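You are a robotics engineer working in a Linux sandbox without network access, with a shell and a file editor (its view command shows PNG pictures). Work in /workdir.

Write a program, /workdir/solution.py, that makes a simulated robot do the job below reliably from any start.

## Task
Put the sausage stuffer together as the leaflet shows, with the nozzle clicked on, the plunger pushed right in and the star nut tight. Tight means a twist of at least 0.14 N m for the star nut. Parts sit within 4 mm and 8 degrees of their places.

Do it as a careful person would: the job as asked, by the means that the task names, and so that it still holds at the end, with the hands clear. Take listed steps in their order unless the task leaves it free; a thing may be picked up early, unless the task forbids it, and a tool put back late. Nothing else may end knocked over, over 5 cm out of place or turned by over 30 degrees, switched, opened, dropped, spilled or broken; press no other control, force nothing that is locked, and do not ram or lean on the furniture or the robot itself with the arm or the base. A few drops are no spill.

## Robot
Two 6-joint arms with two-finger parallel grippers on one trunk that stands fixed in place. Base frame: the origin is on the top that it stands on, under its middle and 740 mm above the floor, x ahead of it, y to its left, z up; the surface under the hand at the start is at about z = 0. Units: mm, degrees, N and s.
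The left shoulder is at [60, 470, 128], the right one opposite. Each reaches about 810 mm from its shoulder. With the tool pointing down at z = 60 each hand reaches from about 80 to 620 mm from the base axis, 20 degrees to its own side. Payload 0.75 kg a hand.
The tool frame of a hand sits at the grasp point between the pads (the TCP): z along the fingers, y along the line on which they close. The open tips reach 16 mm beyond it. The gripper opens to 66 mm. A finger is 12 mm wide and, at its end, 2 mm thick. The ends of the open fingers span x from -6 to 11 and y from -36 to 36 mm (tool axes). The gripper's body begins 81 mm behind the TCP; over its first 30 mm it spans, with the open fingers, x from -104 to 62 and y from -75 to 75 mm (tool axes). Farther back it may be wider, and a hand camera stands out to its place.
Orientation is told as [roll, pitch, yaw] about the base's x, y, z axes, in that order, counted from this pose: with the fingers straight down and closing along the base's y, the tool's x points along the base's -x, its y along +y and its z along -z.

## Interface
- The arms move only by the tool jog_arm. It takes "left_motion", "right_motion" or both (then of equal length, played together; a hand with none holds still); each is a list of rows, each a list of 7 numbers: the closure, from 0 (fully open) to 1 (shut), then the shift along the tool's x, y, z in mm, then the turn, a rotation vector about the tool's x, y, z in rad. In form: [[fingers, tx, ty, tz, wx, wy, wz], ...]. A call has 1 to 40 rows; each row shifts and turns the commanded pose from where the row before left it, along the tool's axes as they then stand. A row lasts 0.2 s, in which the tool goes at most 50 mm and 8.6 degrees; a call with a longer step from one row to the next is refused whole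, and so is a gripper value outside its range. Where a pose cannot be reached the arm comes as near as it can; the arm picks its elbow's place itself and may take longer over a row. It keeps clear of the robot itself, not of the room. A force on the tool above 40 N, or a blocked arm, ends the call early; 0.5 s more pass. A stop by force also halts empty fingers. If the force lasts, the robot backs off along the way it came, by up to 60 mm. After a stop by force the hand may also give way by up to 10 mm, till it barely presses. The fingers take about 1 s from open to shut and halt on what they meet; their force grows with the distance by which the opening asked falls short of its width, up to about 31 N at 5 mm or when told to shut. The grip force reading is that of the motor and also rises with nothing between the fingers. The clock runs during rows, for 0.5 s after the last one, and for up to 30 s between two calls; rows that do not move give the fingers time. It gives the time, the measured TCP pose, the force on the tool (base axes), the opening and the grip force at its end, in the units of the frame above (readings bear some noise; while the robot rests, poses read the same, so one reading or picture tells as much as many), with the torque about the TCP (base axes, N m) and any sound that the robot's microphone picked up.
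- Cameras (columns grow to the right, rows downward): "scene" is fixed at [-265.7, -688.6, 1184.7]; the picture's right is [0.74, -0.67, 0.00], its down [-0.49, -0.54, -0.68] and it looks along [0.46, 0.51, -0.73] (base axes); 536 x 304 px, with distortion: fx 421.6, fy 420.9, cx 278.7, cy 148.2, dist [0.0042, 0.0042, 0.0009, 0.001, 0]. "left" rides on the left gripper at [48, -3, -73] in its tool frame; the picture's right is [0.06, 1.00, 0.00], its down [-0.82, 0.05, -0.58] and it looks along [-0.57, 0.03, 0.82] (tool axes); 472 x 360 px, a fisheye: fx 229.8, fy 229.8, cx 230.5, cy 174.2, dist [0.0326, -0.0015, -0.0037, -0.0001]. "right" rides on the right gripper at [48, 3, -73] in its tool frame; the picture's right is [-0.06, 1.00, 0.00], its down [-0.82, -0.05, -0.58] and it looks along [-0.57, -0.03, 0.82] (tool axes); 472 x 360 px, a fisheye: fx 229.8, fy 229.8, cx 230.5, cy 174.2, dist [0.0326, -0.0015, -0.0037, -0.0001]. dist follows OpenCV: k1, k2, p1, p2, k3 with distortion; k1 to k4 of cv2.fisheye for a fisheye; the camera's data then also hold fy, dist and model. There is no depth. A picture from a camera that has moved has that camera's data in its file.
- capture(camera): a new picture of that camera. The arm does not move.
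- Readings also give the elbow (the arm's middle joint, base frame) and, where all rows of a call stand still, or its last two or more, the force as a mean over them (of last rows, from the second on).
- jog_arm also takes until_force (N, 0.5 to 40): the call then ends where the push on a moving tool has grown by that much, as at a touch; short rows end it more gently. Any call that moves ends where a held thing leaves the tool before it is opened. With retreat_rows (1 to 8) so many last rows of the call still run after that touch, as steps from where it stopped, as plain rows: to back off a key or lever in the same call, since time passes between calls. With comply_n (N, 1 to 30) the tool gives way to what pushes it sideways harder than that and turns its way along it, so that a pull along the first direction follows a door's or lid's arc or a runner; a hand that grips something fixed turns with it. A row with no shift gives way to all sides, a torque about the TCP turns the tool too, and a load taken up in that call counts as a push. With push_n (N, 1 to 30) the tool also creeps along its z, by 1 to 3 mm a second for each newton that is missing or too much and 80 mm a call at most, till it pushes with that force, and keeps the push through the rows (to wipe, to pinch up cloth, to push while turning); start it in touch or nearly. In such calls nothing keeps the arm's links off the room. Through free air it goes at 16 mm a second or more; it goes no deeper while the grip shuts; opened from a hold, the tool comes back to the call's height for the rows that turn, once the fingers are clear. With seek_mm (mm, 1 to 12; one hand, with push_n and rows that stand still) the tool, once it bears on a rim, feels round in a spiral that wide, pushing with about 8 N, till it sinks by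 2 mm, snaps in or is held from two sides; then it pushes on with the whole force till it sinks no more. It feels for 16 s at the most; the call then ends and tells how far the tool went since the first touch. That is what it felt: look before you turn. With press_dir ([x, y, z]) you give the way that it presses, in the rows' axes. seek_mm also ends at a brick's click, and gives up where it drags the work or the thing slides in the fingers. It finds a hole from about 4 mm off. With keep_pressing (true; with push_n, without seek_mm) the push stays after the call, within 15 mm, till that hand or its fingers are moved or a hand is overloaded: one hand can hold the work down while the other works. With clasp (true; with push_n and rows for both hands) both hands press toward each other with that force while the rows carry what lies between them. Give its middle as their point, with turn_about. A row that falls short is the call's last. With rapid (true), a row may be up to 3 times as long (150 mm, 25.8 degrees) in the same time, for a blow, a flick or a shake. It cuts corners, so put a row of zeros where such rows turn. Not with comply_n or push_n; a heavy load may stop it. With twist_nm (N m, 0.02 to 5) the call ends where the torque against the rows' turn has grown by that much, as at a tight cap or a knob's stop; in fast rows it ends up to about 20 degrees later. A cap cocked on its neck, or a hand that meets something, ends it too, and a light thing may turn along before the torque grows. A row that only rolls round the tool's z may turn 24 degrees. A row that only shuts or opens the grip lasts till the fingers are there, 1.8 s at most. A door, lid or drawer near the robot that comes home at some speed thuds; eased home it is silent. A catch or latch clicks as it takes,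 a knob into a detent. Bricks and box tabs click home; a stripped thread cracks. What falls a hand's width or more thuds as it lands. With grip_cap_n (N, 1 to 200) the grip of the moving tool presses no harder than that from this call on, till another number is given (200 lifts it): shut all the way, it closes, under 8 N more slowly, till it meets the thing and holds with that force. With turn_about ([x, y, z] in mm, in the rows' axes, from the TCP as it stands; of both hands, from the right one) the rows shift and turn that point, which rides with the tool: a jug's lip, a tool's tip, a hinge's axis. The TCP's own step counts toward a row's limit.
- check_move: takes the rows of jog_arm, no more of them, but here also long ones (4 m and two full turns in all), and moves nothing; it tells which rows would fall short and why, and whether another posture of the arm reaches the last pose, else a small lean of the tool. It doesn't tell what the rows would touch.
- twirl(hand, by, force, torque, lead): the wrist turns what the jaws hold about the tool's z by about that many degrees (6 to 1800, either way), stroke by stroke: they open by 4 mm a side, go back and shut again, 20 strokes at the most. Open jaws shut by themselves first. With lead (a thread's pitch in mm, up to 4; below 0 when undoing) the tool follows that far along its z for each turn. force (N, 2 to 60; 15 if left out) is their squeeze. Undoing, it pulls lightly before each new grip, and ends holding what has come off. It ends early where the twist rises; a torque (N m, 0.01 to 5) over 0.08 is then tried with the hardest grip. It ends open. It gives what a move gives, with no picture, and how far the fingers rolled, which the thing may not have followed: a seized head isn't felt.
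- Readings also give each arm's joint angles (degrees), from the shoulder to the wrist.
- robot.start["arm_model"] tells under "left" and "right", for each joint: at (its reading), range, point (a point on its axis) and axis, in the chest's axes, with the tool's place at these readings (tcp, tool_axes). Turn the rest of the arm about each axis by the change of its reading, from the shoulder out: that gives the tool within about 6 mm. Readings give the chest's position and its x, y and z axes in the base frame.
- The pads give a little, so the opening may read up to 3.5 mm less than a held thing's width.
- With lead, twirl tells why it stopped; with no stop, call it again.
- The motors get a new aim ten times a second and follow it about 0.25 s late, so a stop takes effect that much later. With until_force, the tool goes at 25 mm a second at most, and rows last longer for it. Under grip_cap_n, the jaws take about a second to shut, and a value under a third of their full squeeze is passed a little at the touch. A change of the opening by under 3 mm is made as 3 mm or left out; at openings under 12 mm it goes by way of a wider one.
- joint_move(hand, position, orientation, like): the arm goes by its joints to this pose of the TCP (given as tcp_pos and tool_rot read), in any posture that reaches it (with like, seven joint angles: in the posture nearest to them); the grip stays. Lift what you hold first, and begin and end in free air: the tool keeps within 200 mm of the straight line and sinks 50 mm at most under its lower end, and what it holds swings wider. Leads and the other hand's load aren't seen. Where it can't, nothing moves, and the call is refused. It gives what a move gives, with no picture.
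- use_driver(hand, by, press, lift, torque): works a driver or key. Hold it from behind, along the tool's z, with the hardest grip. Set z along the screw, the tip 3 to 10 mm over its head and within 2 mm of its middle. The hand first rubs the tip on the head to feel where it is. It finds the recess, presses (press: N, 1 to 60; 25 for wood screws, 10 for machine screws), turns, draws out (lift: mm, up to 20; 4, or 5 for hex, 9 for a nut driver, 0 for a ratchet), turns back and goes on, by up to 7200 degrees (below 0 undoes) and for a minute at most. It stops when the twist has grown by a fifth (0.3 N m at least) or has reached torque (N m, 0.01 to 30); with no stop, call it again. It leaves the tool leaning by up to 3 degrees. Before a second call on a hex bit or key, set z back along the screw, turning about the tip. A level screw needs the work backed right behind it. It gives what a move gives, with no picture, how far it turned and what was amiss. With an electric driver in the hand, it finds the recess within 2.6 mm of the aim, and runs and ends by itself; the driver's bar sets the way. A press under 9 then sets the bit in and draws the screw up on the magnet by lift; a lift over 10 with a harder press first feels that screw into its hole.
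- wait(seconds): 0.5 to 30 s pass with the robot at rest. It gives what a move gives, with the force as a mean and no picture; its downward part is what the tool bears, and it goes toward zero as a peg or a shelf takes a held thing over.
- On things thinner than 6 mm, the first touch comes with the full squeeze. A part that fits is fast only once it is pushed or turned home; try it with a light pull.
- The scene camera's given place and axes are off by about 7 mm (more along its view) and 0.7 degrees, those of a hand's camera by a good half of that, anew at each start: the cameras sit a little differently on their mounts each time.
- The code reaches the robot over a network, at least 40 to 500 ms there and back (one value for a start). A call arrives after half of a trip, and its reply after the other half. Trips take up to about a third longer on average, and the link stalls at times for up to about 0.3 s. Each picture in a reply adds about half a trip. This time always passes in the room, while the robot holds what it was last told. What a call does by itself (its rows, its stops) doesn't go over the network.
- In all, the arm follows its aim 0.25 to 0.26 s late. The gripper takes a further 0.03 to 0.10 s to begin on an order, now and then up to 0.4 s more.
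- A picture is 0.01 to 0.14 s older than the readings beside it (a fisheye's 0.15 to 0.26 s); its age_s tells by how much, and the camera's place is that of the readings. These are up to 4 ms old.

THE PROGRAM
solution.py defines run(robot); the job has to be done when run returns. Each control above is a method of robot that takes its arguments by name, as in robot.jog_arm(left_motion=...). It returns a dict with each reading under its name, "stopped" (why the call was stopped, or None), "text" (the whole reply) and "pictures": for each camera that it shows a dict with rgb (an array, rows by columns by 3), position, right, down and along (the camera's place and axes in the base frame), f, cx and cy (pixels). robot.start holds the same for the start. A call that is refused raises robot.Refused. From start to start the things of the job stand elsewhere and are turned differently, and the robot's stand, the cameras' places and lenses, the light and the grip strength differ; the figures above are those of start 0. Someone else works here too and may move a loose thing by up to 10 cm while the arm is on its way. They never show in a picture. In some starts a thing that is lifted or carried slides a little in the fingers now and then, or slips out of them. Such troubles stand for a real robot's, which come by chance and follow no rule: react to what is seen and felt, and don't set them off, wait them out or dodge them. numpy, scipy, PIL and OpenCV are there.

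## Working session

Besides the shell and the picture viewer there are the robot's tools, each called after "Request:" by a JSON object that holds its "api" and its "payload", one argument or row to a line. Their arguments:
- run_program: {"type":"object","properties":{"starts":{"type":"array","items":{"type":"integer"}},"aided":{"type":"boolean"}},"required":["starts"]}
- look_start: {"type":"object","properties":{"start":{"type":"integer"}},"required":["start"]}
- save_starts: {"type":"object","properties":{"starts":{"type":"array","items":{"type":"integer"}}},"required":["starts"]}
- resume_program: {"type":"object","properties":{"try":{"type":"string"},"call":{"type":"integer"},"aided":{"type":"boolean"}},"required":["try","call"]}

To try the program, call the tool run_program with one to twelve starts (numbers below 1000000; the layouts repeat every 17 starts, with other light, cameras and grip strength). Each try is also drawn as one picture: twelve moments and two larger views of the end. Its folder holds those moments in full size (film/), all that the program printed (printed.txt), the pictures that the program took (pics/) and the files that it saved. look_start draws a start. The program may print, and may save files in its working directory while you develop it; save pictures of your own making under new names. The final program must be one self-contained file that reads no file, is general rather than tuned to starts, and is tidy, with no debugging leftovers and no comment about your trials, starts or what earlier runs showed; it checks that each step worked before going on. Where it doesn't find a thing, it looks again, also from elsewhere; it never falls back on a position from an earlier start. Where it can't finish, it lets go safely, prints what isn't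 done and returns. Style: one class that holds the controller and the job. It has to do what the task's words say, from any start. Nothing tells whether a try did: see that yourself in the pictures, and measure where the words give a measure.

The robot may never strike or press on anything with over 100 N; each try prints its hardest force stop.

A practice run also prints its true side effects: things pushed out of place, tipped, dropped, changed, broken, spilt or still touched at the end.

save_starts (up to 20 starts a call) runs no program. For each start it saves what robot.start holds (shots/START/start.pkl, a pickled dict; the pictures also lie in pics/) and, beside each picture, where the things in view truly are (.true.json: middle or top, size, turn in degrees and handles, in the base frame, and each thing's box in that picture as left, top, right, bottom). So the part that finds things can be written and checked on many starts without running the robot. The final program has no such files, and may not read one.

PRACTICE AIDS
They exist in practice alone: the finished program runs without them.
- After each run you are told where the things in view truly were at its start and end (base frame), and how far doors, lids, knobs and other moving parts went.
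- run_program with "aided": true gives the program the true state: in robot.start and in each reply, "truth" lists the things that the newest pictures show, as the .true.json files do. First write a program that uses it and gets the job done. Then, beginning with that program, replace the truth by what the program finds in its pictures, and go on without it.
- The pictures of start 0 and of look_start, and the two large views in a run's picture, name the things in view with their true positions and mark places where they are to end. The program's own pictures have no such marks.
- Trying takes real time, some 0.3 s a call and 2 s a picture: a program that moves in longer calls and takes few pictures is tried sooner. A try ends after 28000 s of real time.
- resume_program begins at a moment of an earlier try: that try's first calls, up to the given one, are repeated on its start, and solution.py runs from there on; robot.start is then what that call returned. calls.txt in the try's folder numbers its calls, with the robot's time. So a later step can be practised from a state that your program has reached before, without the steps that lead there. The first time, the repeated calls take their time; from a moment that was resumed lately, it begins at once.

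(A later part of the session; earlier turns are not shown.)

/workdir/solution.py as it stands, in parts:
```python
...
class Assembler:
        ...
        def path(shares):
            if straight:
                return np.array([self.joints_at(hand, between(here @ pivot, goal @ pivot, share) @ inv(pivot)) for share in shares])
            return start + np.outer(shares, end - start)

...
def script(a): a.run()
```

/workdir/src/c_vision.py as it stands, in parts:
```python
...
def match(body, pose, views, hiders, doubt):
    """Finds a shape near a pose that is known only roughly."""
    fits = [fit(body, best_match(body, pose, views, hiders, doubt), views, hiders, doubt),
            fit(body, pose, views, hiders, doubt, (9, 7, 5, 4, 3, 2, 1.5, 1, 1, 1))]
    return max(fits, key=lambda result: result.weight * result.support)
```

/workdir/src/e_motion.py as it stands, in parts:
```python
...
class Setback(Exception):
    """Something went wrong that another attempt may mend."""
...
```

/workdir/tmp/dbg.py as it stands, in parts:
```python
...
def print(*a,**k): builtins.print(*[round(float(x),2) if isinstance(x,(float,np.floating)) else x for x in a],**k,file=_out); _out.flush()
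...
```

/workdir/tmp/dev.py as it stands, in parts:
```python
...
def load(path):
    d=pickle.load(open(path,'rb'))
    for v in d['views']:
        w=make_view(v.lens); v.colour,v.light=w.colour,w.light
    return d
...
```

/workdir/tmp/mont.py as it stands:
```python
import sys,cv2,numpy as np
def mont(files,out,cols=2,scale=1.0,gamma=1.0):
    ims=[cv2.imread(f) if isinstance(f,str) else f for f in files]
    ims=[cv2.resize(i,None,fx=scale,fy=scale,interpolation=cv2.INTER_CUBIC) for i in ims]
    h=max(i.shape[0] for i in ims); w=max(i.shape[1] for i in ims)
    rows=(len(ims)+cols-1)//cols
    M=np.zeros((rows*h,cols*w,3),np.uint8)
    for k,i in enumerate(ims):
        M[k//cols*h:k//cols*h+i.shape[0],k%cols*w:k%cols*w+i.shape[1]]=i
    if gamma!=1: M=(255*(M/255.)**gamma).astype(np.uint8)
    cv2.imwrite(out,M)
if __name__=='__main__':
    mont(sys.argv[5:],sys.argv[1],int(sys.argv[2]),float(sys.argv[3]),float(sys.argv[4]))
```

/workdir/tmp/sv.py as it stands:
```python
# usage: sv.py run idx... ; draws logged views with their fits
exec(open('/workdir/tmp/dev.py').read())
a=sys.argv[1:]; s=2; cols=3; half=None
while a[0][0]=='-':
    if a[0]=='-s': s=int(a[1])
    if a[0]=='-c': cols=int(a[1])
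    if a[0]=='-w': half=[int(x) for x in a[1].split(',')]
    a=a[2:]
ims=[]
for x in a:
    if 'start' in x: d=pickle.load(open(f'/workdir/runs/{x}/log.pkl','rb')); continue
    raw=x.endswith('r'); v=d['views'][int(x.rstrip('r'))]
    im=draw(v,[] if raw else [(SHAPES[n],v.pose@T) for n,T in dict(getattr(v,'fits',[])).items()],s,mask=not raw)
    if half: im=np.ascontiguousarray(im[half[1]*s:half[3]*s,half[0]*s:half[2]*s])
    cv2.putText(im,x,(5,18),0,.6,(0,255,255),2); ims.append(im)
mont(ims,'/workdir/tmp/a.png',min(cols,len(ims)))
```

```bash
cd /workdir; cat lg.sh; sh lg.sh 051_start62 "MARK push_plunger" "NOPE" | cut -c1-200 | head -150
```

```text
grep -v "base#\|bias\|fingers\|\] aim\|   sink" /workdir/runs/$1/dbg.txt | sed -n "/${2:-.}/,/${3:-NEVER}/p" | sed 's/  */ /g' | cut -c1-190
MARK push_plunger call 401 t=568
 located#71 s0.96 w127 l0.84 [ 493.7 -252.6 8.2] ypr 27.9 2.9 -0.2 lever
 attitudes [(0, 8, 0.77, 361), (0, 8, 0.77, 358), (0, 8, 0.77, 359), (36, 11, 0.49, 223), (-60, -1, 0.57, 255), (120, 4, 0.56, 206), (-61, -1, 0.61, 251)]
 attitude#72,73 s0.77 w361 l0.00 [ 493.3 -249.9 8.3] ypr 27.6 2.9 0.7 lever 3.0
604s [417] relay 3.66 9 [275. -15. 5. 0. 0. 90.] [ 9. 0. 11.7 0. 180. 0. ]
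604s [417] plan 0.96 [ 9. 0. 11.7 0. 180. 0. ] [ 9. 0. 11.7 0. 180. 0. ]
 spot#76 s0.93 w149 l0.78 [ 492.7 -252.3 8.3] ypr 27.8 3.0 0.5 lever
618s [422] replan 2.92 [ 9. 0. 11.7 0. 180. 0. ] [ 9. 0. 11.7 0. 180. 0. ]
 spot#77 s0.93 w169 l0.78 [ 492.5 -252.2 8.6] ypr 27.8 2.7 0.3 lever
 spot#78 s0.91 w185 l0.78 [ 492.9 -252.1 8.9] ypr 27.8 2.4 -0.0 lever
632s [437] shut 23.5 26.8 [ 0.2 -0.5 2.1 0.2 -0.5 0. ]
 gauge#79 s0.84 w145 l0.00 [ 489.4 -254.9 59.4] ypr 27.9 1.5 -0.2 lever 23.5 [ 0.3 -0.3 0.2 -0.2 -0.1 -0. ]
 gauge#80 s0.86 w146 l0.00 [274.8 -15.4 69. ] ypr 90.1 -1.7 -0.2 lever 23.5 [-1.9 -0.3 -1.4 0.4 1.6 -0. ]
647s [446] bring [ 1.2 -0.6 0.7 -0.2 -0. 0.1] [ 1.2 -0.6 0.7] [-0.7, 1.7, 0.8]
649s [447] bring [ 0.7 0. -1. 0.3 0.2 0.2] [ 0.7 0. -1. ] [0.5, 1.3, 0.8]
652s [451] laid [ 0.4 0.2 1. 0.6 0.2 -0. ]
 located#81 s0.95 w168 l0.83 [274. -14.9 7.1] ypr 90.1 1.3 3.9 lever
 attitudes [(0, 5, 0.85, 393), (0, 5, 0.85, 393), (0, 5, 0.85, 393), (35, 0, 0.53, 239), (-26, 1, 0.65, 293), (117, 0, 0.46, 198), (-59, -3, 0.46, 200)]
 attitude#82,83 s0.85 w393 l0.00 [275.4 -13.9 5.8] ypr 90.1 1.2 -0.3 lever 1.24
676s [464] plan 3.95 [ 37. -0. 13.8 -175.7 0. 39. ] [ 37. -0. 13.8 -175.7 0. 39. ]
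 spot#84 s0.95 w127 l0.92 [275.3 -14.9 6.8] ypr 90.1 1.4 -0.9 lever
692s [469] replan 2.49 [ 5.7 -0. 13.6 -177.3 0. 31.3] [ 5.7 -0. 13.6 -177.3 0. 31.3]
 spot#85 s0.96 w143 l0.93 [275.4 -15.4 6.6] ypr 90.2 1.4 -0.9 lever
 spot#86 s0.92 w165 l0.96 [275.3 -15.6 6.5] ypr 90.2 1.3 -0.7 lever
712s [490] shut 23.5 26.4 [-0.7 0.4 -0.2 -0.3 -0.3 0. ]
 [491] TEXT stopped in row 7 (left hand): the held thing left the tool; the commanded pose is now the measured one ['heard: thud', 'stopped in row 7 (left hand): the held thing left the tool
Setback while putting the lever on: stopped in row 7 (left hand): the held thing left the tool; the commanded pose is now the measured one
 located#87 s0.94 w162 l0.84 [284.4 -15.6 6.5] ypr 91.5 1.1 2.6 lever
 attitudes [(0, 6, 0.84, 392), (0, 6, 0.84, 393), (0, 6, 0.84, 393), (54, -7, 0.58, 260), (-35, 9, 0.52, 236), (59, 1, 0.52, 231), (-61, 1, 0.48, 211)]
 attitude#88,89 s0.84 w393 l0.00 [285.4 -14.6 6.2] ypr 91.4 1.0 -0.3 lever 1.03
750s [508] plan 4.15 [ 28.4 -0. 13.8 -173.9 0. 46.6] [ 28.4 -0. 13.8 -173.9 0. 46.6]
 spot#90 s0.95 w120 l0.95 [285.4 -15.9 6.8] ypr 91.5 1.4 0.7 lever
768s [513] replan 2.23 [ 14.4 0. 13.4 -178.5 0. 23.5] [ 14.4 0. 13.4 -178.5 0. 23.5]
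 spot#91 s0.95 w161 l0.94 [285.6 -16.2 6.7] ypr 91.5 1.5 0.6 lever
 spot#92 s0.92 w170 l0.93 [285.5 -16.4 6.3] ypr 91.5 1.3 0.5 lever
788s [535] shut 23.5 26.0 [-1.1 0.4 -0.9 -0.1 -0.1 -0. ]
 gauge#93 s0.89 w142 l0.00 [286.3 -14.9 57.2] ypr 91.7 1.9 0.2 lever 23.5 [-0.3 -0.6 -0.1 -0.8 0.2 0.2]
MARK leverheld call 538 t=791
 part#94,95 s0.89 w135 l0.00 [418.6 57.5 67.9] ypr -90.5 -0.0 0.1 plunger [ 0.5 -0.2 0.7 0.2 0.1 -0.2]
 [549] TEXT stopped in row 24 (left hand): the held thing left the tool; the commanded pose is now the measured one ['heard: thud, thud', 'stopped in row 24 (left hand): the held thing left 
Setback while putting the lever on: stopped in row 24 (left hand): the held thing left the tool; the commanded pose is now the measured one
 located#98 s0.62 w49 l0.74 [347.8 70.9 6. ] ypr 102.3 -4.0 -12.2 lever
Setback while putting the lever on: the lever was not found
 located#112 s0.60 w34 l0.76 [322.7 191.7 16.1] ypr -58.1 2.2 7.3 lever
 located#113 s0.65 w58 l0.78 [380.2 97. 27. ] ypr 127.4 1.3 -12.5 lever
 located#115 s0.54 w13 l0.86 [399.8 90.1 4.5] ypr 125.4 -0.0 8.0 lever
 located#118 s0.60 w34 l0.66 [355.6 72.7 -13.7] ypr 105.4 2.5 -19.0 lever
 located#121 s0.74 w31 l0.78 [375.4 88.7 13.9] ypr 114.3 0.6 18.3 lever
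Setback while putting the lever on: the lever was not found
 located#123 s0.51 w30 l0.59 [374.7 79.3 18.2] ypr 115.2 -1.1 7.3 lever
 located#126 s0.65 w49 l0.76 [348.1 82.9 16.6] ypr 98.2 4.2 -23.3 lever
 located#127 s0.82 w59 l0.68 [303.1 58.2 11. ] ypr 85.8 0.3 -46.6 lever
 located#128 s0.65 w87 l0.83 [333.7 77.6 3.7] ypr 96.5 0.2 0.8 lever
 attitudes [(5, 12, 0.37, 79), (30, 9, 0.42, 135), (-32, 6, 0.38, 113), (35, 13, 0.44, 114), (-44, 6, 0.29, 104), (86, 15, 0.47, 159), (-62, 20, 0.5, 150)]
 attitude#129,130 s0.50 w150 l0.00 [338.3 76.1 20.1] ypr 95.1 6.0 -61.9 lever 62.71
 located#133 s0.68 w51 l0.82 [340.6 61.4 -2.6] ypr 100.0 -0.3 -38.0 lever
 located#137 s0.51 w29 l0.63 [375.8 74.4 18.7] ypr 115.1 -0.9 8.7 lever
 located#140 s0.67 w38 l0.67 [346.5 65.8 3. ] ypr 101.0 3.2 -37.5 lever
 located#142 s0.68 w24 l0.65 [380.1 86.5 14.3] ypr 118.7 0.1 38.9 lever
 located#143 s0.83 w65 l0.93 [336.9 -4.2 17.2] ypr 93.2 -1.1 29.0 lever
Setback while putting the lever on: the lever was not found
 located#148 s0.71 w50 l0.76 [342. 72. 8.] ypr 99.0 1.0 -38.0 lever
 located#149 s0.75 w67 l0.92 [325.7 22.3 17.9] ypr 83.7 5.1 33.8 lever
 located#150 s0.64 w83 l0.82 [324.4 79.1 5. ] ypr 92.1 0.7 15.9 lever
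 located#156 s0.62 w51 l0.73 [334.4 70.3 5. ] ypr 96.2 0.1 -1.4 lever
 located#159 s0.62 w33 l0.71 [378.1 89.2 20.1] ypr 118.6 -1.0 39.5 lever
Setback while putting the lever on: the lever was not found
 located#163 s0.62 w51 l0.73 [346.5 77.4 12.1] ypr 99.5 0.8 -8.2 lever
 located#167 s0.53 w21 l0.55 [365.2 91.5 6.9] ypr 107.3 0.7 0.8 lever
 located#170 s0.71 w54 l0.71 [350.4 75.1 -1.1] ypr 104.0 1.1 -40.8 lever
 located#171 s0.76 w93 l0.86 [323.2 74. 1.4] ypr -83.2 3.9 -22.8 lever
 attitudes [(-27, 7, 0.27, 81), (-3, 17, 0.23, 90), (-24, 16, 0.23, 71), (45, 3, 0.26, 70), (-79, 6, 0.29, 98), (76, -6, 0.27, 76), (-96, -2, 0.36, 75)]
 attitude#172,173 s0.36 w75 l0.00 [349.7 73.5 -3. ] ypr -83.1 -6.2 -80.8 lever 96.86
 located#174 s0.51 w36 l0.58 [375.3 77.7 18.4] ypr 115.9 -1.1 5.1 lever
Setback while putting the lever on: the lever was not found
Not done: putting the lever on, checking lever and plunger, starting the nut, tightening the nut, checking the nozzle again, checking lever and plunger again
cpu 372.13 rss MB 484.2
```

```bash
cd /workdir && sh lg.sh 051_start63 "MARK push_plunger" "MARK fit_lever" | cut -c1-200 | head -90
```

```text
MARK push_plunger call 297 t=449
 located#55 s0.92 w116 l0.84 [ 467.8 -162.8 4.5] ypr -134.0 1.6 -0.9 lever
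 attitudes [(0, 7, 0.76, 334), (0, 7, 0.76, 334), (0, 7, 0.76, 334), (56, 0, 0.56, 235), (-57, 0, 0.51, 169), (56, 0, 0.56, 235), (-121, 0, 0.59, 250)]
 attitude#56,57 s0.76 w334 l0.00 [ 465.3 -164. 7.1] ypr -134.7 1.5 0.4 lever 1.58
489s [313] relay 3.25 9 [305. -45. 5. 0. 0. 90.] [ 1. 0. 11.7 -180. 0. 0. ]
489s [313] plan 1.14 [ 1. 0. 11.7 -180. 0. 0. ] [ 1. 0. 11.7 -180. 0. 0. ]
 spot#60 s0.96 w166 l0.94 [ 467.3 -164.5 4.7] ypr -134.6 1.2 0.4 lever
504s [318] replan 4.41 [ 1. 0. 11.7 -180. 0. 0. ] [ 1. 0. 11.7 -180. 0. 0. ]
 spot#61 s0.96 w185 l0.96 [ 467.3 -164.6 4.8] ypr -134.6 1.2 0.4 lever
 spot#62 s0.97 w188 l0.93 [ 467.5 -164.8 4.9] ypr -134.6 1.2 1.4 lever
525s [336] shut 23.6 27.7 [-0.7 -1.4 -0.6 -0.3 0.4 0.3]
 gauge#63 s0.94 w145 l0.00 [ 465.3 -166.7 53.8] ypr -134.5 2.2 1.2 lever 23.6 [ 0.5 -1.4 0.6 0. 0.2 -0.1]
 gauge#64 s0.96 w150 l0.00 [301.3 -42.5 78.5] ypr 89.9 0.8 -1.1 lever 23.6 [ 1.2 2.8 -0. -0.3 -0.1 0. ]
543s [345] bring [ 1.1 0.3 0.4 0.1 -0.1 0.2] [1.1 0.3 0.4] [0.7, 2.2, 0.6]
545s [346] bring [-0.6 0.4 -0.8 0.2 0.1 0.1] [-0.6 0.4 -0.8] [-0.5, 0.9, 0.1]
548s [349] laid [-0.9 0.7 0.1 0.4 0.4 -0.2]
 located#65 s0.95 w162 l0.84 [304.4 -44.8 4.6] ypr 89.9 0.4 3.1 lever
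 attitudes [(0, 6, 0.81, 371), (0, 6, 0.81, 370), (0, 6, 0.81, 371), (36, 6, 0.55, 241), (-37, 5, 0.6, 266), (119, -1, 0.64, 227), (-60, -1, 0.62, 224)]
 attitude#66,67 s0.81 w371 l0.00 [304.4 -44.6 6.9] ypr 89.9 1.4 0.3 lever 1.39
582s [363] plan 4.15 [ 52. -0. 13.8 -175.7 0. 39. ] [ 52. -0. 13.8 -175.7 0. 39. ]
 spot#68 s0.95 w126 l0.91 [303.6 -45.9 6. ] ypr 89.7 1.4 1.1 lever
601s [368] replan 1.89 [ 4.4 0. 13.4 -178.5 0. 23.5] [ 4.4 0. 13.4 -178.5 0. 23.5]
 spot#69 s0.97 w141 l0.93 [303.5 -46. 5.9] ypr 89.8 1.4 0.9 lever
 spot#70 s0.97 w151 l0.94 [303.2 -45.9 5.7] ypr 89.8 1.4 0.4 lever
625s [389] shut 23.6 28.2 [ 1.7 -1.2 2.3 -0.3 -0.5 0.1]
 gauge#71 s0.96 w121 l0.00 [301.7 -44.2 55.2] ypr 89.6 1.9 0.8 lever 23.6 [-0.1 -0.6 -0.2 -0.1 0.3 -0.2]
MARK leverheld call 392 t=628
 gauge#72 s0.92 w116 l0.00 [395.5 79.6 146.2] ypr 144.6 -0.5 2.1 lever 23.6 [-0.3 0.9 -0. 1.4 0. 0. ]
639s [398] bring [ 0.7 0.5 -0.2 -0.1 0.2 -0.1] [0.7 0.6 0.1] [-2.7, 2.4, -2.5]
 gauge#73,74 s0.93 w196 l0.00 [394.2 83.1 117.1] ypr 144.1 -0.3 -0.5 lever 23.6 [ 0.3 -0. -0.3 -0.5 0. 0.1]
651s [406] bring [ 0.5 0.1 -0.8 0.1 -0.1 -0.2] [ 0.5 0.5 -0.9] [-4.3, 5.3, -2.7]
 gauge#75,76 s0.93 w193 l0.00 [396. 83.1 110.5] ypr 144.6 2.1 -0.1 lever 23.6 [ 0.5 -0.3 0.3 -0.3 -0. 0. ]
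654s [410] over [0.6 0.4 9.2]
664s [420] bring [ 0.1 -0.2 -0.3 -0.1 -0.5 -0. ] [ 0.2 -0.1 -1.2] [0.3, -0.3, -0.4]
 gauge#77,78 s0.92 w188 l0.00 [395.7 83.2 104.6] ypr 144.4 2.1 -0.1 lever 23.6 [-0.4 0.2 0.3 -0.2 0.2 -0. ]
667s [424] over [-0.1 0.1 3.4]
673s [429] wig 0 [-0.4 1.3 -7.7]
673s [429] wig 2.5 [-0.4 1.3 -7.7]
673s [429] wig -2.5 [-0.4 1.3 -7.7]
673s [429] wig 0 [-0.4 1.3 -7.7]
 gauge#79,80 s0.91 w181 l0.00 [396.2 83.7 95.1] ypr 144.4 3.0 -0.3 lever 23.6 [-0. -0. -0.3 -0. 0.1 -0. ]
676s [433] on [ 0. 1.2 -7.9]
 gauge#81,82 s0.86 w178 l0.00 [396.3 84.2 80.3] ypr 144.3 0.8 -1.0 lever 23.6 [ 0.3 0.1 0.6 -0. 3.9 0. ]
689s [446] down [ 0.6 -1.6 2.4 -1.1 -0.8 -0.2] [-3.2, 2.4, 6.7]
 part#83,84 s0.91 w198 l0.00 [396.2 83.7 79. ] ypr 143.5 0.4 -0.5 lever [ 0.3 -1.1 1.2 -0.6 -0.4 -1. ]
MARK fit_lever call 454 t=700
```

```bash
cd /workdir && for d in runs/0[2-5]*; do f=$d/dbg.txt; [ -f $f ] || f=$d/printed.txt; n=$(grep -c "^Setback.*\(left the tool\|slipped out\)" $f); [ $n -gt 0 ] && echo "$d: $(grep "^Setback.*\(left the tool\|slipped out\)" $f | sed 's/Setback while //; s/: the held thing.*//; s/stopped in //' | tr '\n' ';' | cut -c1-300)"; done; ls -d runs/0[2-5]* | wc -l
```

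```text
runs/030_start1: putting the lever on: row 7 (right hand);
runs/031_start11: putting the plunger in: row 7 (right hand);
runs/031_start19: clicking the nozzle on: row 7 (left hand);putting the lever on: row 4 (left hand);
runs/033_start22: putting the lever on: row 7 (right hand);
runs/033_start25: seating the barrel: row 7 (left hand);
runs/033_start30: seating the barrel: row 6 (left hand);putting the lever on: row 6 (right hand);
runs/034_start24: putting the lever on: row 7 (left hand);
runs/034_start27: putting the plunger in: row 7 (right hand);
runs/039_start45: putting the lever on: row 6 (right hand);
runs/039_start46: seating the barrel: row 7 (left hand);clicking the nozzle on: row 7 (left hand);
runs/042_start43: nut: row 1 (left hand);plunger: row 3 (right hand);
runs/043_start43: plunger: row 7 (right hand);
runs/043_start46: plunger: row 6 (left hand);plunger: row 11 (left hand);plunger: row 7 (left hand);plunger: the plunger has slipped out;plunger: row 5 (left hand);
runs/044_start43: nut: row 6 (left hand);
runs/045_start50: seating the barrel: the barrel has slipped out;putting the plunger in: row 6 (right hand);
runs/045_start52: putting the lever on: row 5 (left hand);
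runs/047_start43: lever: row 6 (right hand);
runs/050_start62: putting the lever on: row 7 (right hand);putting the lever on: row 7 (right hand);putting the lever on: row 31 (left hand);putting the lever on: row 20 (left hand);
runs/051_start62: putting the lever on: row 7 (left hand);putting the lever on: row 24 (left hand);
125
```

```bash
cd /workdir && cat src/c_things.py | cut -c1-170; cat src/c_find.py
```

```text
# ---------------------------------------------------------------- the things
# The base's x runs along the barrel toward the lever's post. Each long part has its x the same way
# as it lies on the base, but the lever, whose x runs from its hole to its handle.

ALONG_X = turn(Y, 90)
BASE_HEIGHT = 2.5    # of the board's lower edge over the table
BOARD_TOP, POST_TOP = 17.2, 72.4
BORE_Y, BORE_Z = -16.85, 65.2
STUD = np.array([128.0, 53.1, 91.7])    # its tip
PIN = np.array([92.6, 0.0, 0.0])    # on the plunger
HOLE = np.array([-110.5, 0.0, -3.0])    # in the lever, at its lower face
HUB = np.array([0.0, 0.0, -11.0])    # the nut's lower end
SLIDING = spread((6, 0.5, 0.5), (1.5, 0.3, 0.3))    # how far off the plunger may be in its guide
TIGHT, FIRM = 0.14, 0.3    # N m: the least twist for the nut, and the one aimed at


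def cradle(xs, ys, slot, floor, top, bevel):
    """A plate that stands on the board, with a slot about the barrel's axis."""
    ears = [block([(x, y, z) for x in xs for y, z in ((end, floor), (end, top), (BORE_Y + side * slot, floor),
                                                      (BORE_Y + side * slot, top - bevel), (BORE_Y + side * (slot + bevel), top))])
            for side, end in zip((-1, 1), ys)]
    return joined(box(xs, ys, (BOARD_TOP, floor)), *ears, fused=True)


def finger(side):
    """A finger's hull in tool axes when the grip is shut."""
    corners = [(-1.3, 0, 16), (9.1, 0, 16), (-1.3, 1.5, 16), (9.1, 1.5, 16), (-6.5, 0, 0), (12, 0, 0),
               (-25, 7, -53), (19.5, 5.8, -38), (17, 21.7, -25), (27, 6.6, -56), (27, 28, -56), (-25, 24, -56),
               (-25, 8, -81), (-25, 30, -81), (27, 8, -81), (27, 30, -81)]
    return block(np.array(corners) * (1, side, 1))


def fingertips(width):
    """The ends of both fingers, as they show in the hand's own camera."""
    corners = [(x, y, 16) for x in (-1.3, 9.1) for y in (0, 0.2)]
    corners += [(-14.8, 3.4, -25), (-14.8, 8.4, -25), (16.3, 4.6, -25), (16.3, 21.7, -25)]
    tips = joined(*[block((corners + Y * width / 2) * (1, side, 1)) for side in (1, -1)])
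    tips.edges = tips.edges[tips.edges[:, 0, 2] > -23]
    return tips


FINGERS = {side: finger(side) for side in (1, -1)}
GRIPPER_BODY = box((-40, 62), (-75, 75), (-200, -81))
WRIST = joined(box((-104, 62), (-75, 75), (-111, -81)), box((-50, 50), (-50, 50), (-230, -111)), box((35, 62), (-17, 17), (-81, -60)))
TRUNK = lathe((0, 0), (0, 48), (70, 48), (70, 25), (500, 25), (500, 0))
SLOT = [(x, side * y, 0) for side in (1, -1) for x, y in ((-48.1, 4.9), (-17.2, 4.9), (-14.2, 1.8))[::side]]
PIN_SHAPE = moved(lathe((7.5, 3.85), (22.6, 3.85), (25.8, 2), (25.8, 0)), shift(*PIN))
SHAPES = {
    "base": joined(
        box((-161, 161), (-81.5, 81.4), (0, BOARD_TOP)),
        cradle((-135.75, -128.05), (-50.7, 17), 12.7, 53.5, 85.4, 3.9),
        cradle((-18.8, -11), (-60.65, 26.95), 28.8, 37.2, 77, 3.8),
        cradle((43.2, 55), (-78.8, 11), 8.9, 56.1, POST_TOP, 2.9),
        moved(lathe((BOARD_TOP, 0), (BOARD_TOP, 17.3), (22.7, 17.3), (22.7, 11.7), (POST_TOP, 11.7), (POST_TOP, 3.7),
                    (STUD[2] - 0.5, 3.7), (STUD[2] - 0.5, 0)), shift(*STUD[:2]))),
    "leaflet": joined(block([(x, y, z) for x in (-215, 215) for y, z in ((0, 0), (40, 0), (165, 268), (193, 250))]),
                      box((-215, 215), (40, 193), (0, 1))),
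    "barrel": moved(joined(
        lathe((-78, 0), (-78, 10), (-76.3, 11.65), (-63.5, 11.65), (-63.5, 15), (-61.3, 15), (-61.3, 12), (-51.4, 12), (-51.4, 25.9),
              (-49.4, 27.9), (47.3, 27.9), (50.2, 33), (53.4, 33), (53.4, 27.9), (78, 27.9), (78, 0)),
        rim(circle(8.8, 20) - 78 * Z, -Z), rim(circle(25, 60) + 78 * Z, Z)), ALONG_X),
    "nozzle": moved(lathe((-42.5, 0), (-42.5, 7.9), (-1.8, 9.4), (18.3, 16.95), (42.5, 16.95), (42.5, 0)), ALONG_X),
    "plunger": joined(
        moved(lathe((-108, 0), (-108, 19.4), (-104.3, 23.5), (-82, 23.5), (-82, 0)), ALONG_X),
        box((-82, 108), (-7.75, 7.75), (-7.5, 7.5)),
        PIN_SHAPE),
    "lever": joined(
        block([(x, side * y, z) for x, y in ((-124.5, 8.2), (-120.7, 12), (60, 12)) for side in (1, -1) for z in (-3, 3)]),
        box((60, 124.4), (-10.9, 10.9), (-5, 4.1)),
        *[rim(np.array(points) + side * 3 * Z, side * Z) for side in (1, -1) for points in (circle(4.7, 12) + HOLE * X, SLOT)]),
    "nut": joined(
        block([apply(turn(Z, 60 * k + side * 3.2), (17.05, 0, z)) for k in range(6) for side in (1, -1) for z in (-2.2, 10.1)]),
        lathe((HUB[2], 0), (HUB[2], 8.5), (-2.2, 8.5)), rim(circle(4.15, 10) + HUB, -Z)),
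}
# For each part: the heights at which it is looked for (lying on the table, on its rest), its width in
# the grip, how far the fingers open for it, where along it and facing which way it is taken, how far
# the fingertips reach below its middle, the lean that suits the hand, its symmetry, and the share of
# its edges that shows at least when it is held.
PARTS = {
    "barrel": Record(heights=(30, 41), width=55, gape=66, spots=(0,), facing=0, depth=10, lean=10,
                     round=True, sides=1, shows=0.5),
    "nozzle": Record(heights=(16, 30), width=33, gape=56, spots=(23,), facing=0, depth=7, lean=20,
                     round=True, sides=1, shows=0.6),
    "plunger": Record(heights=(18, 30), width=15, gape=40, spots=(15, 0, 28), facing=180, depth=11, lean=20,
                      round=False, sides=1, shows=0.45),
    "lever": Record(heights=(6, 18), width=23, gape=40, spots=(5, 15, -5, 25, -15, 35, -25, 50), facing=180, depth=4.3, lean=5,
                    round=False, sides=1, shows=0.6),
    "nut": Record(heights=(11,), width=31, gape=50, spots=(0,), facing=0, depth=5, lean=15,
                  round=False, sides=6, shows=0.4),
}
# These may fall the wrong way up. To roll one back: the point where it is taken, its width there, how far
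# the fingers open for it, which ways the hand may face from the axis that it rolls about, and the share of
# its edges that shows at least in close views.
TOPPLERS = {
    "plunger": Record(point=(-93, 0, 0), width=46, gape=57, facings=(0, 180), shows=0.42),
    "lever": Record(point=(40, 0, 0), width=6, gape=32, facings=(0, 180), shows=0.6),
    "nut": Record(point=(0, 0, 2.5), width=33, gape=52, facings=(90, -90), shows=0.42),
}
FALLEN = 32.0    # the tilt from which they count as fallen
REST_HEIGHT = 32.0    # the parts' rests have no model; none is higher than this


def lever_seat(pin):
    """Where the lever lies on the base when the plunger's pin stands at this point."""
    return shift(*STUD[:2], POST_TOP) @ turn(Z, heading(pin - STUD)) @ shift(*-HOLE)


SEATS = {"barrel": shift(-75.9, BORE_Y, BORE_Z), "nozzle": shift(-180.5, BORE_Y, BORE_Z), "plunger": shift(-16, BORE_Y, BORE_Z - 0.7),
         "nut": shift(*STUD[:2], POST_TOP + 6) @ shift(*-HUB)}
SEATS["lever"] = lever_seat(apply(SEATS["plunger"], PIN))


# ---------------------------------------------------------------- searching the table

CELL = 3.0
TABLE = np.stack(np.meshgrid(np.arange(30, 721, CELL), np.arange(-600, 661, CELL)), axis=-1)

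# For each thing, slices of its shape: the tone, the slice's height in the shape, and how much the
# same tone just outside the slice speaks against it.
LOOKS = {
    "base": (("board", 15, 1.0), ("red", 45, 0.0)),
    "leaflet": (("paper", 3, 1.0), ("paper", 60, 0.0)),
    "barrel": (("steel", 0, 1.0),),
    "nozzle": (("white", 0, 1.0),),
    "plunger": (("cream", 0, 1.0),),
    "lever": (("red", 0, 1.0), ("board", 3.5, 0.5)),
    "nut": (("black", 4, 1.5),),
}
# How far off a pose found by tones alone may be.
ROUGH = {
    "base": spread((6, 6, 12), (3, 3, 2)),
    "barrel": spread((16, 5, 5), (0.1, 1.5, 4)),
    "nozzle": spread(5, (0.1, 3, 4)),
    "plunger": spread((16, 4, 5), (3, 2, 3)),
    "lever": spread((20, 4, 5), (8, 2, 3)),
    "nut": spread(4, (1, 1, 20)),
}


def ramp(values, low, high):
    return np.clip((values - low) / (high - low), 0, 1)


def tones(view):
    """How well each pixel suits each material, judged against the bare table around it."""
    if view.tones is None:
        colour = view.colour
        bare = (abs(colour[..., 1:] - (0.14, -0.22)) < 0.11).all(2) & (view.blocked == 0) & (colour[..., 0] > 4.2)
        usual = np.median(colour[bare], axis=0) if bare.sum() > 500 else np.float32([4.95, 0.14, -0.22])
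        bare = (bare & (abs(colour - usual) < (0.4, 0.07, 0.07)).all(2)).astype(np.float32)[..., None]
        sums = cv2.GaussianBlur(np.dstack([bare * (colour - usual), bare]), (0, 0), 22)
        light, red, blue = (colour - usual - sums[..., :3] / (sums[..., 3:] + 0.03)).transpose(2, 0, 1)
        view.tones = {
            "red": ramp(red + blue, 0.35, 0.6),
            "board": ramp(red + 0.3 * blue, 0.08, 0.18) * ramp(-light, 0.1, 0.3),
            "white": ramp(light, 0.05, 0.25) * ramp(blue - red, 0.1, 0.22),
            "paper": ramp(light, -0.7, -0.4) * ramp(blue - red, 0.1, 0.22) * ramp(red, -0.3, -0.22),
            "steel": ramp(blue - red - 0.3 * np.minimum(light, 0), 0.04, 0.14) * ramp(light, -2.2, -1.5) * ramp(-light, -0.4, -0.2),
            "cream": ramp(light - 1.5 * blue - red, 0.08, 0.25) * ramp(-red, -0.09, -0.04) * ramp(-blue, -0.12, -0.06),
            "black": ramp(-light, 0.7, 1.1) * ramp(-red, -0.3, -0.15),
            "wood": ramp(red + 0.3 * blue, 0.12, 0.2) * ramp(-red - blue, -0.45, -0.3),
            "table": ramp(-abs(red), -0.14, -0.08) * ramp(-abs(blue), -0.14, -0.08) * ramp(light, -0.7, -0.45),
        }
    return view.tones


def top_view(views, tone, height, hiders):
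    """A tone as it lies in a level plane over the table; near views count the most."""
    points, total, weights = np.dstack([TABLE, np.full(TABLE.shape[:2], height)]), 0.0, 0.0
    for view in views:
        local = apply(inv(view.pose), points)
        pixels = project(view, local)
        weight = (sample(view.blocked, pixels, 1) == 0) * (300 / np.maximum(np.linalg.norm(local, axis=2), 250)) ** 4
        for body, pose in hiders:
            eye, corners = apply(inv(pose), view.pose[:3, 3]), np.concatenate(body.corners)
            behind = weight > 0.01
            behind[behind] = hidden(box(*zip(corners.min(0), corners.max(0))), eye, apply(inv(pose), points[behind]), 4.0)
            weight[behind] *= ~hidden(body, eye, apply(inv(pose), points[behind]), 4.0)
        total, weights = total + weight * sample(tones(view)[tone].astype(np.float32), pixels), weights + weight
    return np.float32(total / (weights + 0.05))


def section(name, level):
    """A level slice of a thing on a square grid: the grid's points and their distances from the thing."""
    size = int(np.linalg.norm(np.concatenate(SHAPES[name].corners)[:, :2], axis=1).max() / CELL) + 6
    steps = np.arange(-size, size + 1) * CELL
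    points = np.stack(np.meshgrid(steps, steps, level), axis=-1)[:, :, 0]
    return points, gap(SHAPES[name], points.reshape(-1, 3)).reshape(points.shape[:2])


def candidates(views, name, height, hiders, count):
    """The likeliest level poses of a thing at this height, by its tones, each with its score."""
    yaws = np.array({"nut": (0, 30), "leaflet": range(-108, -71, 3)}.get(name, range(0, 360, 6)))
    scores = 0.0
    for tone, level, against in LOOKS[name]:
        distance, plan = section(name, level)[1], top_view(views, tone, height + level, hiders)
        inside, halo = distance < -0.5, (distance > 5) & (distance < 14) & (cv2.dilate(np.uint8(distance < 0), np.ones((11, 11))) > 0)
        kernel, middle = np.float32(inside / inside.sum() - against * halo / halo.sum()), (len(distance) // 2,) * 2
        scores = scores + np.array([cv2.filter2D(plan, -1, cv2.warpAffine(kernel, cv2.getRotationMatrix2D(middle, -yaw, 1), kernel.shape),
                                                 borderType=cv2.BORDER_CONSTANT) for yaw in yaws.tolist()]) / len(LOOKS[name])
    found = []
    while len(found) < count and scores.max() > 0.25:
        k, row, column = np.unravel_index(scores.argmax(), scores.shape)
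        found.append((shift(*TABLE[row, column], height) @ turn(Z, yaws[k]), scores.max()))
        scores[abs((yaws - yaws[k] + 180) % 360 - 180) < 60, max(row - 12, 0):row + 13, max(column - 12, 0):column + 13] = 0
    return found


def recognise(name, pose, view, hiders, doubt):
    """Matches a thing to one view, whose pose is taken as right; `likeness` tells how well its tones suit."""
    view = Record(**{**vars(view), "slack": np.zeros((6, 6)), "edge_maps": edge_maps(view), "tones": tones(view)})
    if len(seen_edges(view, SHAPES[name], pose, hiders).points) < 10:
        return Record(pose=pose, support=0.0, weight=0.0, likeness=0.0)
    found, shares = match(SHAPES[name], pose, [view], hiders, doubt), []
    for tone, level, _ in LOOKS[name]:
        points, distance = section(name, level)
        pixels = project(view, apply(inv(view.pose) @ found.pose, points[distance < -0.5]))[None]
        free = sample(view.blocked, pixels, 1) == 0
        shares += [sample(view.tones[tone].astype(np.float32), pixels)[free].mean()] if free.sum() > 5 else []
    found.likeness = np.mean(shares) if shares else 0.0
    return found


def search(name, heights, views, hiders):
    """The pose in which the views show a thing best, or None."""
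    best, most = None, 0.0
    for height in heights:
        for pose, score in candidates(views, name, height, hiders, 4):
            view = max(views, key=lambda view: seen_edges(view, SHAPES[name], pose, hiders).weights.sum())
            found = recognise(name, pose, view, hiders, ROUGH[name])
            merit = found.weight * found.support * found.likeness * (found.support > 0.5)
            if name == "nut":    # it may lie on its side, where its tone tells more than its edges
                merit = found.support + score - 1.07
            if merit > most and found.likeness > (0.55 if name == "lever" else 0.3) and found.weight > 10:
                best, most = found, merit
    return best


def plunger_attitude(pose, views, hiders):
    """The plunger's fit in close views, rolled so that its pin is where it shows; the support is the pin's."""
    fits = [match(SHAPES["plunger"], pose @ turn(X, roll), views, hiders, spread(4, (8, 1.5, 2))) for roll in (0, 22, -22)]
    pose = max(fits, key=lambda found: found.weight * found.support).pose
    pins = [(fit(PIN_SHAPE, pose @ turn(X, roll), views, hiders, spread(1.2, (4, 0.1, 0.1)), (3, 2, 1.5, 1.5)).support, roll)
            for roll in (0, 90, -90)]
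    print("   pins", np.round(pins, 2).tolist())  # self.note(
    return Record(pose=pose @ turn(X, max(pins)[1]), support=max(pins)[0])


def lever_attitude(pose, views, hiders):
    """The lever's fit in close views from both sides: it may lean on its rest, or stand on its edge."""
    level, doubt = shift(*pose[:3, 3]) @ turn(Z, heading(pose[:, 0])), spread((5, 4, 5), (8, 2, 2))
    fits = [match(SHAPES["lever"], level @ turn(X, roll), views, hiders, doubt) for roll in (0, 25, -25, 55, -55, 85, -85)]
    print("   attitudes", [(int(np.degrees(np.arctan2(f.pose[2, 1], f.pose[2, 2]))), int(f.pose[2, 3]), round(float(f.support), 2), int(f.weight)) for f in fits])  # self.note(
    return max(fits, key=lambda found: found.support)


def nut_attitude(pose, views, hiders):
    """The nut's fit in close views: upright, upside down, on its side, or leaning on its hub."""
    body, fits, outward = SHAPES["nut"], [], heading(pose[:3, 3] - SHOULDER[views[0].hand])
    for tilt, yaws in ((0, (-15, 15)), (180, (-10, 10)), (90, range(0, 360, 30)), (48, range(0, 360, 30))):
        height, carry = -apply(turn(X, tilt), body.skin)[:, 2].min(), adjoint(turn(X, -tilt))
        doubt = carry @ spread((4, 4, 1.5), (5 if tilt == 48 else 1, 1, 12)) @ carry.T + spread(0, (0, 0, 12))
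        for yaw in yaws:
            found = match(body, shift(*pose[:2, 3], height) @ turn(Z, outward + yaw) @ turn(X, tilt), views, hiders, doubt)
            fits.append((found.support * np.sqrt(found.weight) * np.exp(-((found.pose[2, 3] - height) / 10) ** 2), found))
    print("   attitudes", [(int(tilt_of(f.pose)), int(heading(f.pose[:, 0])), round(float(f.support), 2), round(float(m), 1)) for m, f in sorted(fits, key=lambda x: -x[0])[:5]])  # self.note(
    return max(fits, key=lambda entry: entry[0])[1]


def plan_at(plan, points):
    """Reads a top view at these points of the table."""
    return sample(plan, (np.atleast_2d(points)[None, :, :2] - TABLE[0, 0]) / CELL)[0]
```

```bash
cd /workdir && cat > tmp/slides.py <<'E'
import re,glob,numpy as np
for f in sorted(glob.glob('runs/0[2-5]*/dbg.txt')):
    out=[];n=0
    for l in open(f):
        m=re.match(r'\s+gauge#([\d,]+) s([\d.]+) .*\] ypr .* (barrel|nozzle|plunger|lever|nut) ([\d.]+) \[(.*)\]',l)
        if m:
            d=np.array(m.group(5).split(),float); n+=1
            if (abs(d[[0,2]]).max()>2.8 or abs(d[4])>5) and float(m.group(2))>0.7: out.append('%s#%s s%s x%.1f z%.1f p%.1f'%(m.group(3),m.group(1),m.group(2),d[0],d[2],d[4]))
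    if out: print(f.split('/')[1],n,'; '.join(out)[:250])
E
python3 tmp/slides.py | tail -50
```

```text
024_start0 42 plunger#58 s0.74 x2.6 z4.1 p3.4; plunger#59 s0.85 x7.0 z0.8 p0.6; plunger#62,63 s0.85 x0.9 z0.6 p5.3
027_start5 37 lever#97,98 s0.84 x-0.1 z1.4 p5.1
027_start9 43 plunger#65,66 s0.76 x-3.9 z-0.1 p1.8
030_start1 38 lever#103,104 s0.83 x-0.2 z2.1 p5.5
030_start10 39 plunger#61,62 s0.73 x-4.1 z-2.0 p-4.0
030_start3 39 plunger#70,71 s0.82 x-3.6 z0.5 p0.6; lever#102,103 s0.90 x0.1 z-0.9 p6.0
030_start4 49 plunger#82,83 s0.91 x-1.1 z-0.1 p5.1
030_start6 34 nut#42 s0.81 x-0.1 z-3.5 p-0.3
030_start8 37 lever#77,78 s0.88 x-0.4 z-1.5 p6.8
031_start11 40 plunger#69,70 s0.75 x2.9 z0.2 p1.3
031_start12 74 nut#90,91 s0.75 x-1.1 z3.2 p-0.1; nut#160,161 s0.71 x-0.7 z2.9 p-0.1
031_start14 38 plunger#69,70 s0.79 x-3.7 z0.0 p0.2
031_start19 42 plunger#63,64 s0.73 x-0.3 z2.1 p8.7
033_start20 36 plunger#62,63 s0.72 x-3.6 z-0.4 p-0.4
033_start25 42 plunger#47 s0.76 x4.0 z-0.0 p-0.1; lever#81,82 s0.85 x-0.4 z0.1 p6.7
033_start30 40 plunger#67,68 s0.79 x-3.5 z-0.3 p0.5
034_start24 75 barrel#27 s0.75 x0.4 z-1.7 p-5.6; nozzle#46 s0.72 x1.0 z-3.2 p-5.8
034_start27 49 plunger#73 s0.93 x3.8 z0.1 p-2.7; plunger#84 s0.83 x1.2 z3.2 p-1.4; lever#102 s0.94 x-0.1 z2.9 p0.3; lever#103 s0.94 x3.1 z-1.0 p4.9
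034_start28 43 plunger#84 s0.92 x2.9 z0.6 p0.0; plunger#95,96 s0.79 x-3.1 z-0.4 p-0.2; lever#128,129 s0.80 x-0.5 z0.1 p5.8
039_start45 71 lever#172 s0.84 x-1.8 z-3.2 p1.6
039_start46 38 lever#137,138 s0.86 x-0.1 z0.2 p6.2
039_start48 55 plunger#109,110 s0.71 x-3.4 z-0.8 p-0.8; lever#132 s0.96 x0.3 z-1.3 p5.9
041_start44 116 plunger#74 s0.83 x-3.5 z-1.4 p0.6; plunger#227 s0.80 x-3.1 z-1.2 p0.5; plunger#598 s0.80 x-4.1 z-1.1 p0.6
042_start47 3 plunger#224 s0.79 x6.2 z3.7 p-0.1
043_start43 8 plunger#88 s0.73 x-3.6 z1.1 p-0.6
043_start47 6 plunger#73 s0.83 x-5.1 z-4.3 p3.4
046_start54 35 plunger#65,66 s0.77 x-3.1 z-0.2 p0.2
046_start55 32 plunger#65,66 s0.83 x-2.9 z-0.2 p-0.2; plunger#67,68 s0.91 x-3.1 z1.3 p3.5
048_start49 142 lever#93,94 s0.85 x0.1 z-1.1 p5.2; lever#189,190 s0.82 x-0.0 z1.5 p7.2; lever#245,246 s0.87 x-0.9 z-2.8 p12.5; lever#251,252 s0.89 x-0.3 z-2.3 p8.1; lever#257,258 s0.90 x-1.0 z-2.8 p10.8; lever#263,264 s0.86 x-1.1 z-3.2 p12.7; lever#275,276 s0.84 x-1
048_start52 39 plunger#68,69 s0.75 x-3.1 z-1.9 p3.0; lever#87 s0.81 x-2.7 z-3.7 p-1.2; nut#164 s0.76 x-2.9 z-0.5 p-0.2
048_start55 32 plunger#65,66 s0.71 x-4.0 z-0.9 p-0.7; nut#113 s0.79 x3.1 z-0.2 p-0.3
048_start57 36 plunger#69,70 s0.76 x-3.5 z0.4 p1.9
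048_start58 29 lever#87,88 s0.89 x0.3 z0.1 p5.2
051_start62 21 plunger#63,64 s0.78 x-3.0 z0.1 p0.7
```

```bash
cd /workdir && sed -n '/MARK push_plunger/,$p' runs/051_start62/dbg.txt | grep -n "" | sed -n '60,95p' | cut -c1-200; python3 - <<'E'
import sys; sys.path.insert(0,'tmp')
import pickle
src=open('solution.py').read().split("def script(a)")[0]
exec(src)
import __main__
L=None
class U(pickle.Unpickler):
    def find_class(s,m,n):
        try: return super().find_class(m,n)
        except Exception: return globals()[n]
L=U(open('runs/051_start62/log.pkl','rb')).load()
for n,k,a,r in L['calls']:
    if 486<=n<=492 or 533<=n<=550:
        rows=a.get('left_motion') or a.get('right_motion') or []
        print(n,k,list(a)[:1],len(rows),r['time_s'],r['left_tcp_pos'],r['left_tool_rot'],r['left_grip_width'],r['left_finger_force'],r['left_force'],r['stopped'] and 'STOP')
E
```

```text
60:  spot#90 s0.95 w120 l0.95 [285.4 -15.9   6.8] ypr 91.5 1.4 0.7 lever
61:768s [513] replan 2.23 [  14.4    0.    13.4 -178.5    0.    23.5] [  14.4    0.    13.4 -178.5    0.    23.5]
62:  spot#91 s0.95 w161 l0.94 [285.6 -16.2   6.7] ypr 91.5 1.5 0.6 lever
63:  spot#92 s0.92 w170 l0.93 [285.5 -16.4   6.3] ypr 91.5 1.3 0.5 lever
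64:788s [535] shut 23.5 26.0 [-1.1  0.4 -0.9 -0.1 -0.1 -0. ]
65:  gauge#93 s0.89 w142 l0.00 [286.3 -14.9  57.2] ypr 91.7 1.9 0.2 lever 23.5 [-0.3 -0.6 -0.1 -0.8  0.2  0.2]
66:MARK leverheld call 538 t=791
67:801s [540] aim 15 40 241.6
68:  base#94 right sup 0.89 w 264 [-0.2 -0.3  0.4 -0.1  0.1  0.1]
69:807s [543] aim -15 40 238.91
70:  base#95 right sup 0.84 w 336 [ 0.3 -0.5  0.4 -0.  -0.2  0. ]
71:  part#94,95 s0.89 w135 l0.00 [418.6  57.5  67.9] ypr -90.5 -0.0 0.1 plunger [ 0.5 -0.2  0.7  0.2  0.1 -0.2]
72:   [549] TEXT stopped in row 24 (left hand): the held thing left the tool; the commanded pose is now the measured one ['heard: thud, thud', 'stopped in row 24 (left hand): the held thing left the t
73:Setback while putting the lever on: stopped in row 24 (left hand): the held thing left the tool; the commanded pose is now the measured one
74:832s [556] aim 0 20 317.99
75:  base#96 left sup 0.77 w 147 [-0.   0.3  0.   0.   0.1  0. ]
76:835s [559] aim 0 10 277.87
77:  base#97 left sup 0.87 w 54 [-0.5 -0.4 -0.  -0.   0.   0. ]
78:842s [562] aim 0 20 286.51
79:  base#98 left sup 0.82 w 92 [-0.2  0.1 -0.4  0.   0.1  0. ]
80:  located#98 s0.62 w49 l0.74 [347.8  70.9   6. ] ypr 102.3 -4.0 -12.2 lever
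81:848s [565] aim 0 40 287.07
82:  base#99 left sup 0.69 w 144 [ 0.  -0.5 -0.3 -0.1 -0.1  0.1]
83:856s [568] aim 0 10 289.32
84:  base#100 left sup 0.79 w 60 [ 0.8 -0.1  0.3  0.  -0.1 -0. ]
85:872s [572] aim 0 10 313.26
86:  base#101 right sup 0.75 w 93 [ 0.6  0.4  0.1  0.  -0.  -0. ]
87:886s [576] aim 0 10 307.83
88:  base#102 left sup 0.70 w 75 [ 0.5 -0.6 -0.2 -0.1 -0.1  0. ]
89:891s [579] aim 0 10 285.51
90:  base#103 left sup 0.68 w 71 [ 0.2 -0.3 -0.8  0.1 -0.1  0.2]
91:906s [583] aim 0 10 287.68
92:  base#104 right sup 0.75 w 132 [ 0.2  0.4  0.4  0.1 -0.   0. ]
93:920s [587] aim 0 10 309.83
94:  base#105 left sup 0.82 w 8 [-0.3  0.  -0.3 -0.   0.   0. ]
95:928s [591] aim 0 20 279.65Traceback (most recent call last):
  File "<stdin>", line 15, in <module>
KeyError: 'time_s'
```

```bash
cd /workdir && cat tmp/dev.py | head -40; python3 - <<'E'
import sys; sys.path.insert(0,'tmp')
import pickle
src=open('solution.py').read().split("def script(a)")[0]
exec(src)
class U(pickle.Unpickler):
    def find_class(s,m,n):
        try: return super().find_class(m,n)
        except Exception: return globals()[n]
L=U(open('runs/051_start62/log.pkl','rb')).load()
for n,k,a,r in L['calls']:
    if k!='capture' and (486<=n<=492 or 533<=n<=550):
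        rows=a.get('left_motion') or a.get('right_motion') or []
        print(n,k,list(a)[:1],len(rows),r['time_s'],r['left_tcp_pos'],r['left_tool_rot'],r['left_grip_width'],r['left_finger_force'],r['left_force'],r['stopped'] and 'STOP')
E
```

```text
import sys,pickle,glob,time
sys.path.insert(0,'/workdir/tmp')
from mont import mont
ORDER=['a_geo','b_shape','c_things','c_vision','c_find','d_arm','e_motion','f_look','g_hand','h_job']
import os
for _f in ORDER:
    if os.path.exists(f'/workdir/src/{_f}.py') and _f<'e': exec(compile(open(f'/workdir/src/{_f}.py').read(),_f,'exec'))
exec(compile(''.join(open(f'/workdir/src/{_f}.py').read() for _f in ORDER if _f>='e' and os.path.exists(f'/workdir/src/{_f}.py')),'cls','exec'))
np.set_printoptions(suppress=True,linewidth=200,precision=2)
def draw(view,items,s=2,gamma=.75,hiders=(),mask=True,crop=None):
    im=cv2.resize(np.ascontiguousarray(view.lens['rgb'][:,:,::-1]),None,fx=s,fy=s,interpolation=cv2.INTER_CUBIC)
    im=(255*(im/255.)**gamma).astype(np.uint8)
    if mask:
        b=cv2.resize(view.blocked,None,fx=s,fy=s,interpolation=cv2.INTER_NEAREST); im[(b-cv2.erode(b,np.ones((2,2))))>0]=(255,0,255)
    for k,(m,T) in enumerate(items):
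        v=seen_edges(view,m,T,[it for j,it in enumerate(items) if j!=k]+list(hiders))
        for p in v.pixels: cv2.circle(im,tuple(np.round(((p+.5)*s-.5)*16).astype(int)),int(6+2*s),[(0,255,0),(255,255,0),(0,255,255),(255,128,0)][k%4],-1,cv2.LINE_AA,4)
    if crop is not None:
        c,r=crop; c=project(view,apply(inv(view.pose),c)); r=np.ones(2,int)*r
        x,y=np.clip(c,r,np.array([472,360])-r).astype(int); im=im[(y-r[1])*s:(y+r[1])*s,(x-r[0])*s:(x+r[0])*s]
    return np.ascontiguousarray(im[::-1,::-1])
def readpose(r,h): return frame(Rotation.from_euler('xyz',r[h+'_tool_rot'],degrees=True).as_matrix(),r[h+'_tcp_pos'])@turn(Y,180)
def dd(T): return untwist(T)*[1,1,1,57.3,57.3,57.3]
import json
NAMES={'stuffer barrel':'barrel','plunger':'plunger','stuffer lever':'lever','sausage nozzle':'nozzle','star nut':'nut','leaflet':'leaflet'}
def truth_of(st):
    out={}
    for f in glob.glob(f'/workdir/shots/{st%17}/pics/*.true.json'):
        for t in json.load(open(f))['things']: out[NAMES.get(t['name'],t['name'])]=t
    return out
def load(path):
    d=pickle.load(open(path,'rb'))
    for v in d['views']:
        w=make_view(v.lens); v.colour,v.light=w.colour,w.light
    return d
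HEIGHT=dict(barrel=42,nozzle=30,plunger=32,lever=10,nut=11,leaflet=0)
def rect(v,T,xs,ys,s=10,plane=None):
    eye=apply(inv(T),v.pose[:3,3]); 
    side=unit(np.cross(X,eye*[0,1,1])) if plane is None else plane
    gx,gy=np.meshgrid(np.arange(xs[0],xs[1],1/s),np.arange(ys[0],ys[1],1/s))
```

```bash
cd /workdir && python3 tmp/sv.py -c 3 051_start62 92 93 94 96 98 127
```

```text
(no output)
```

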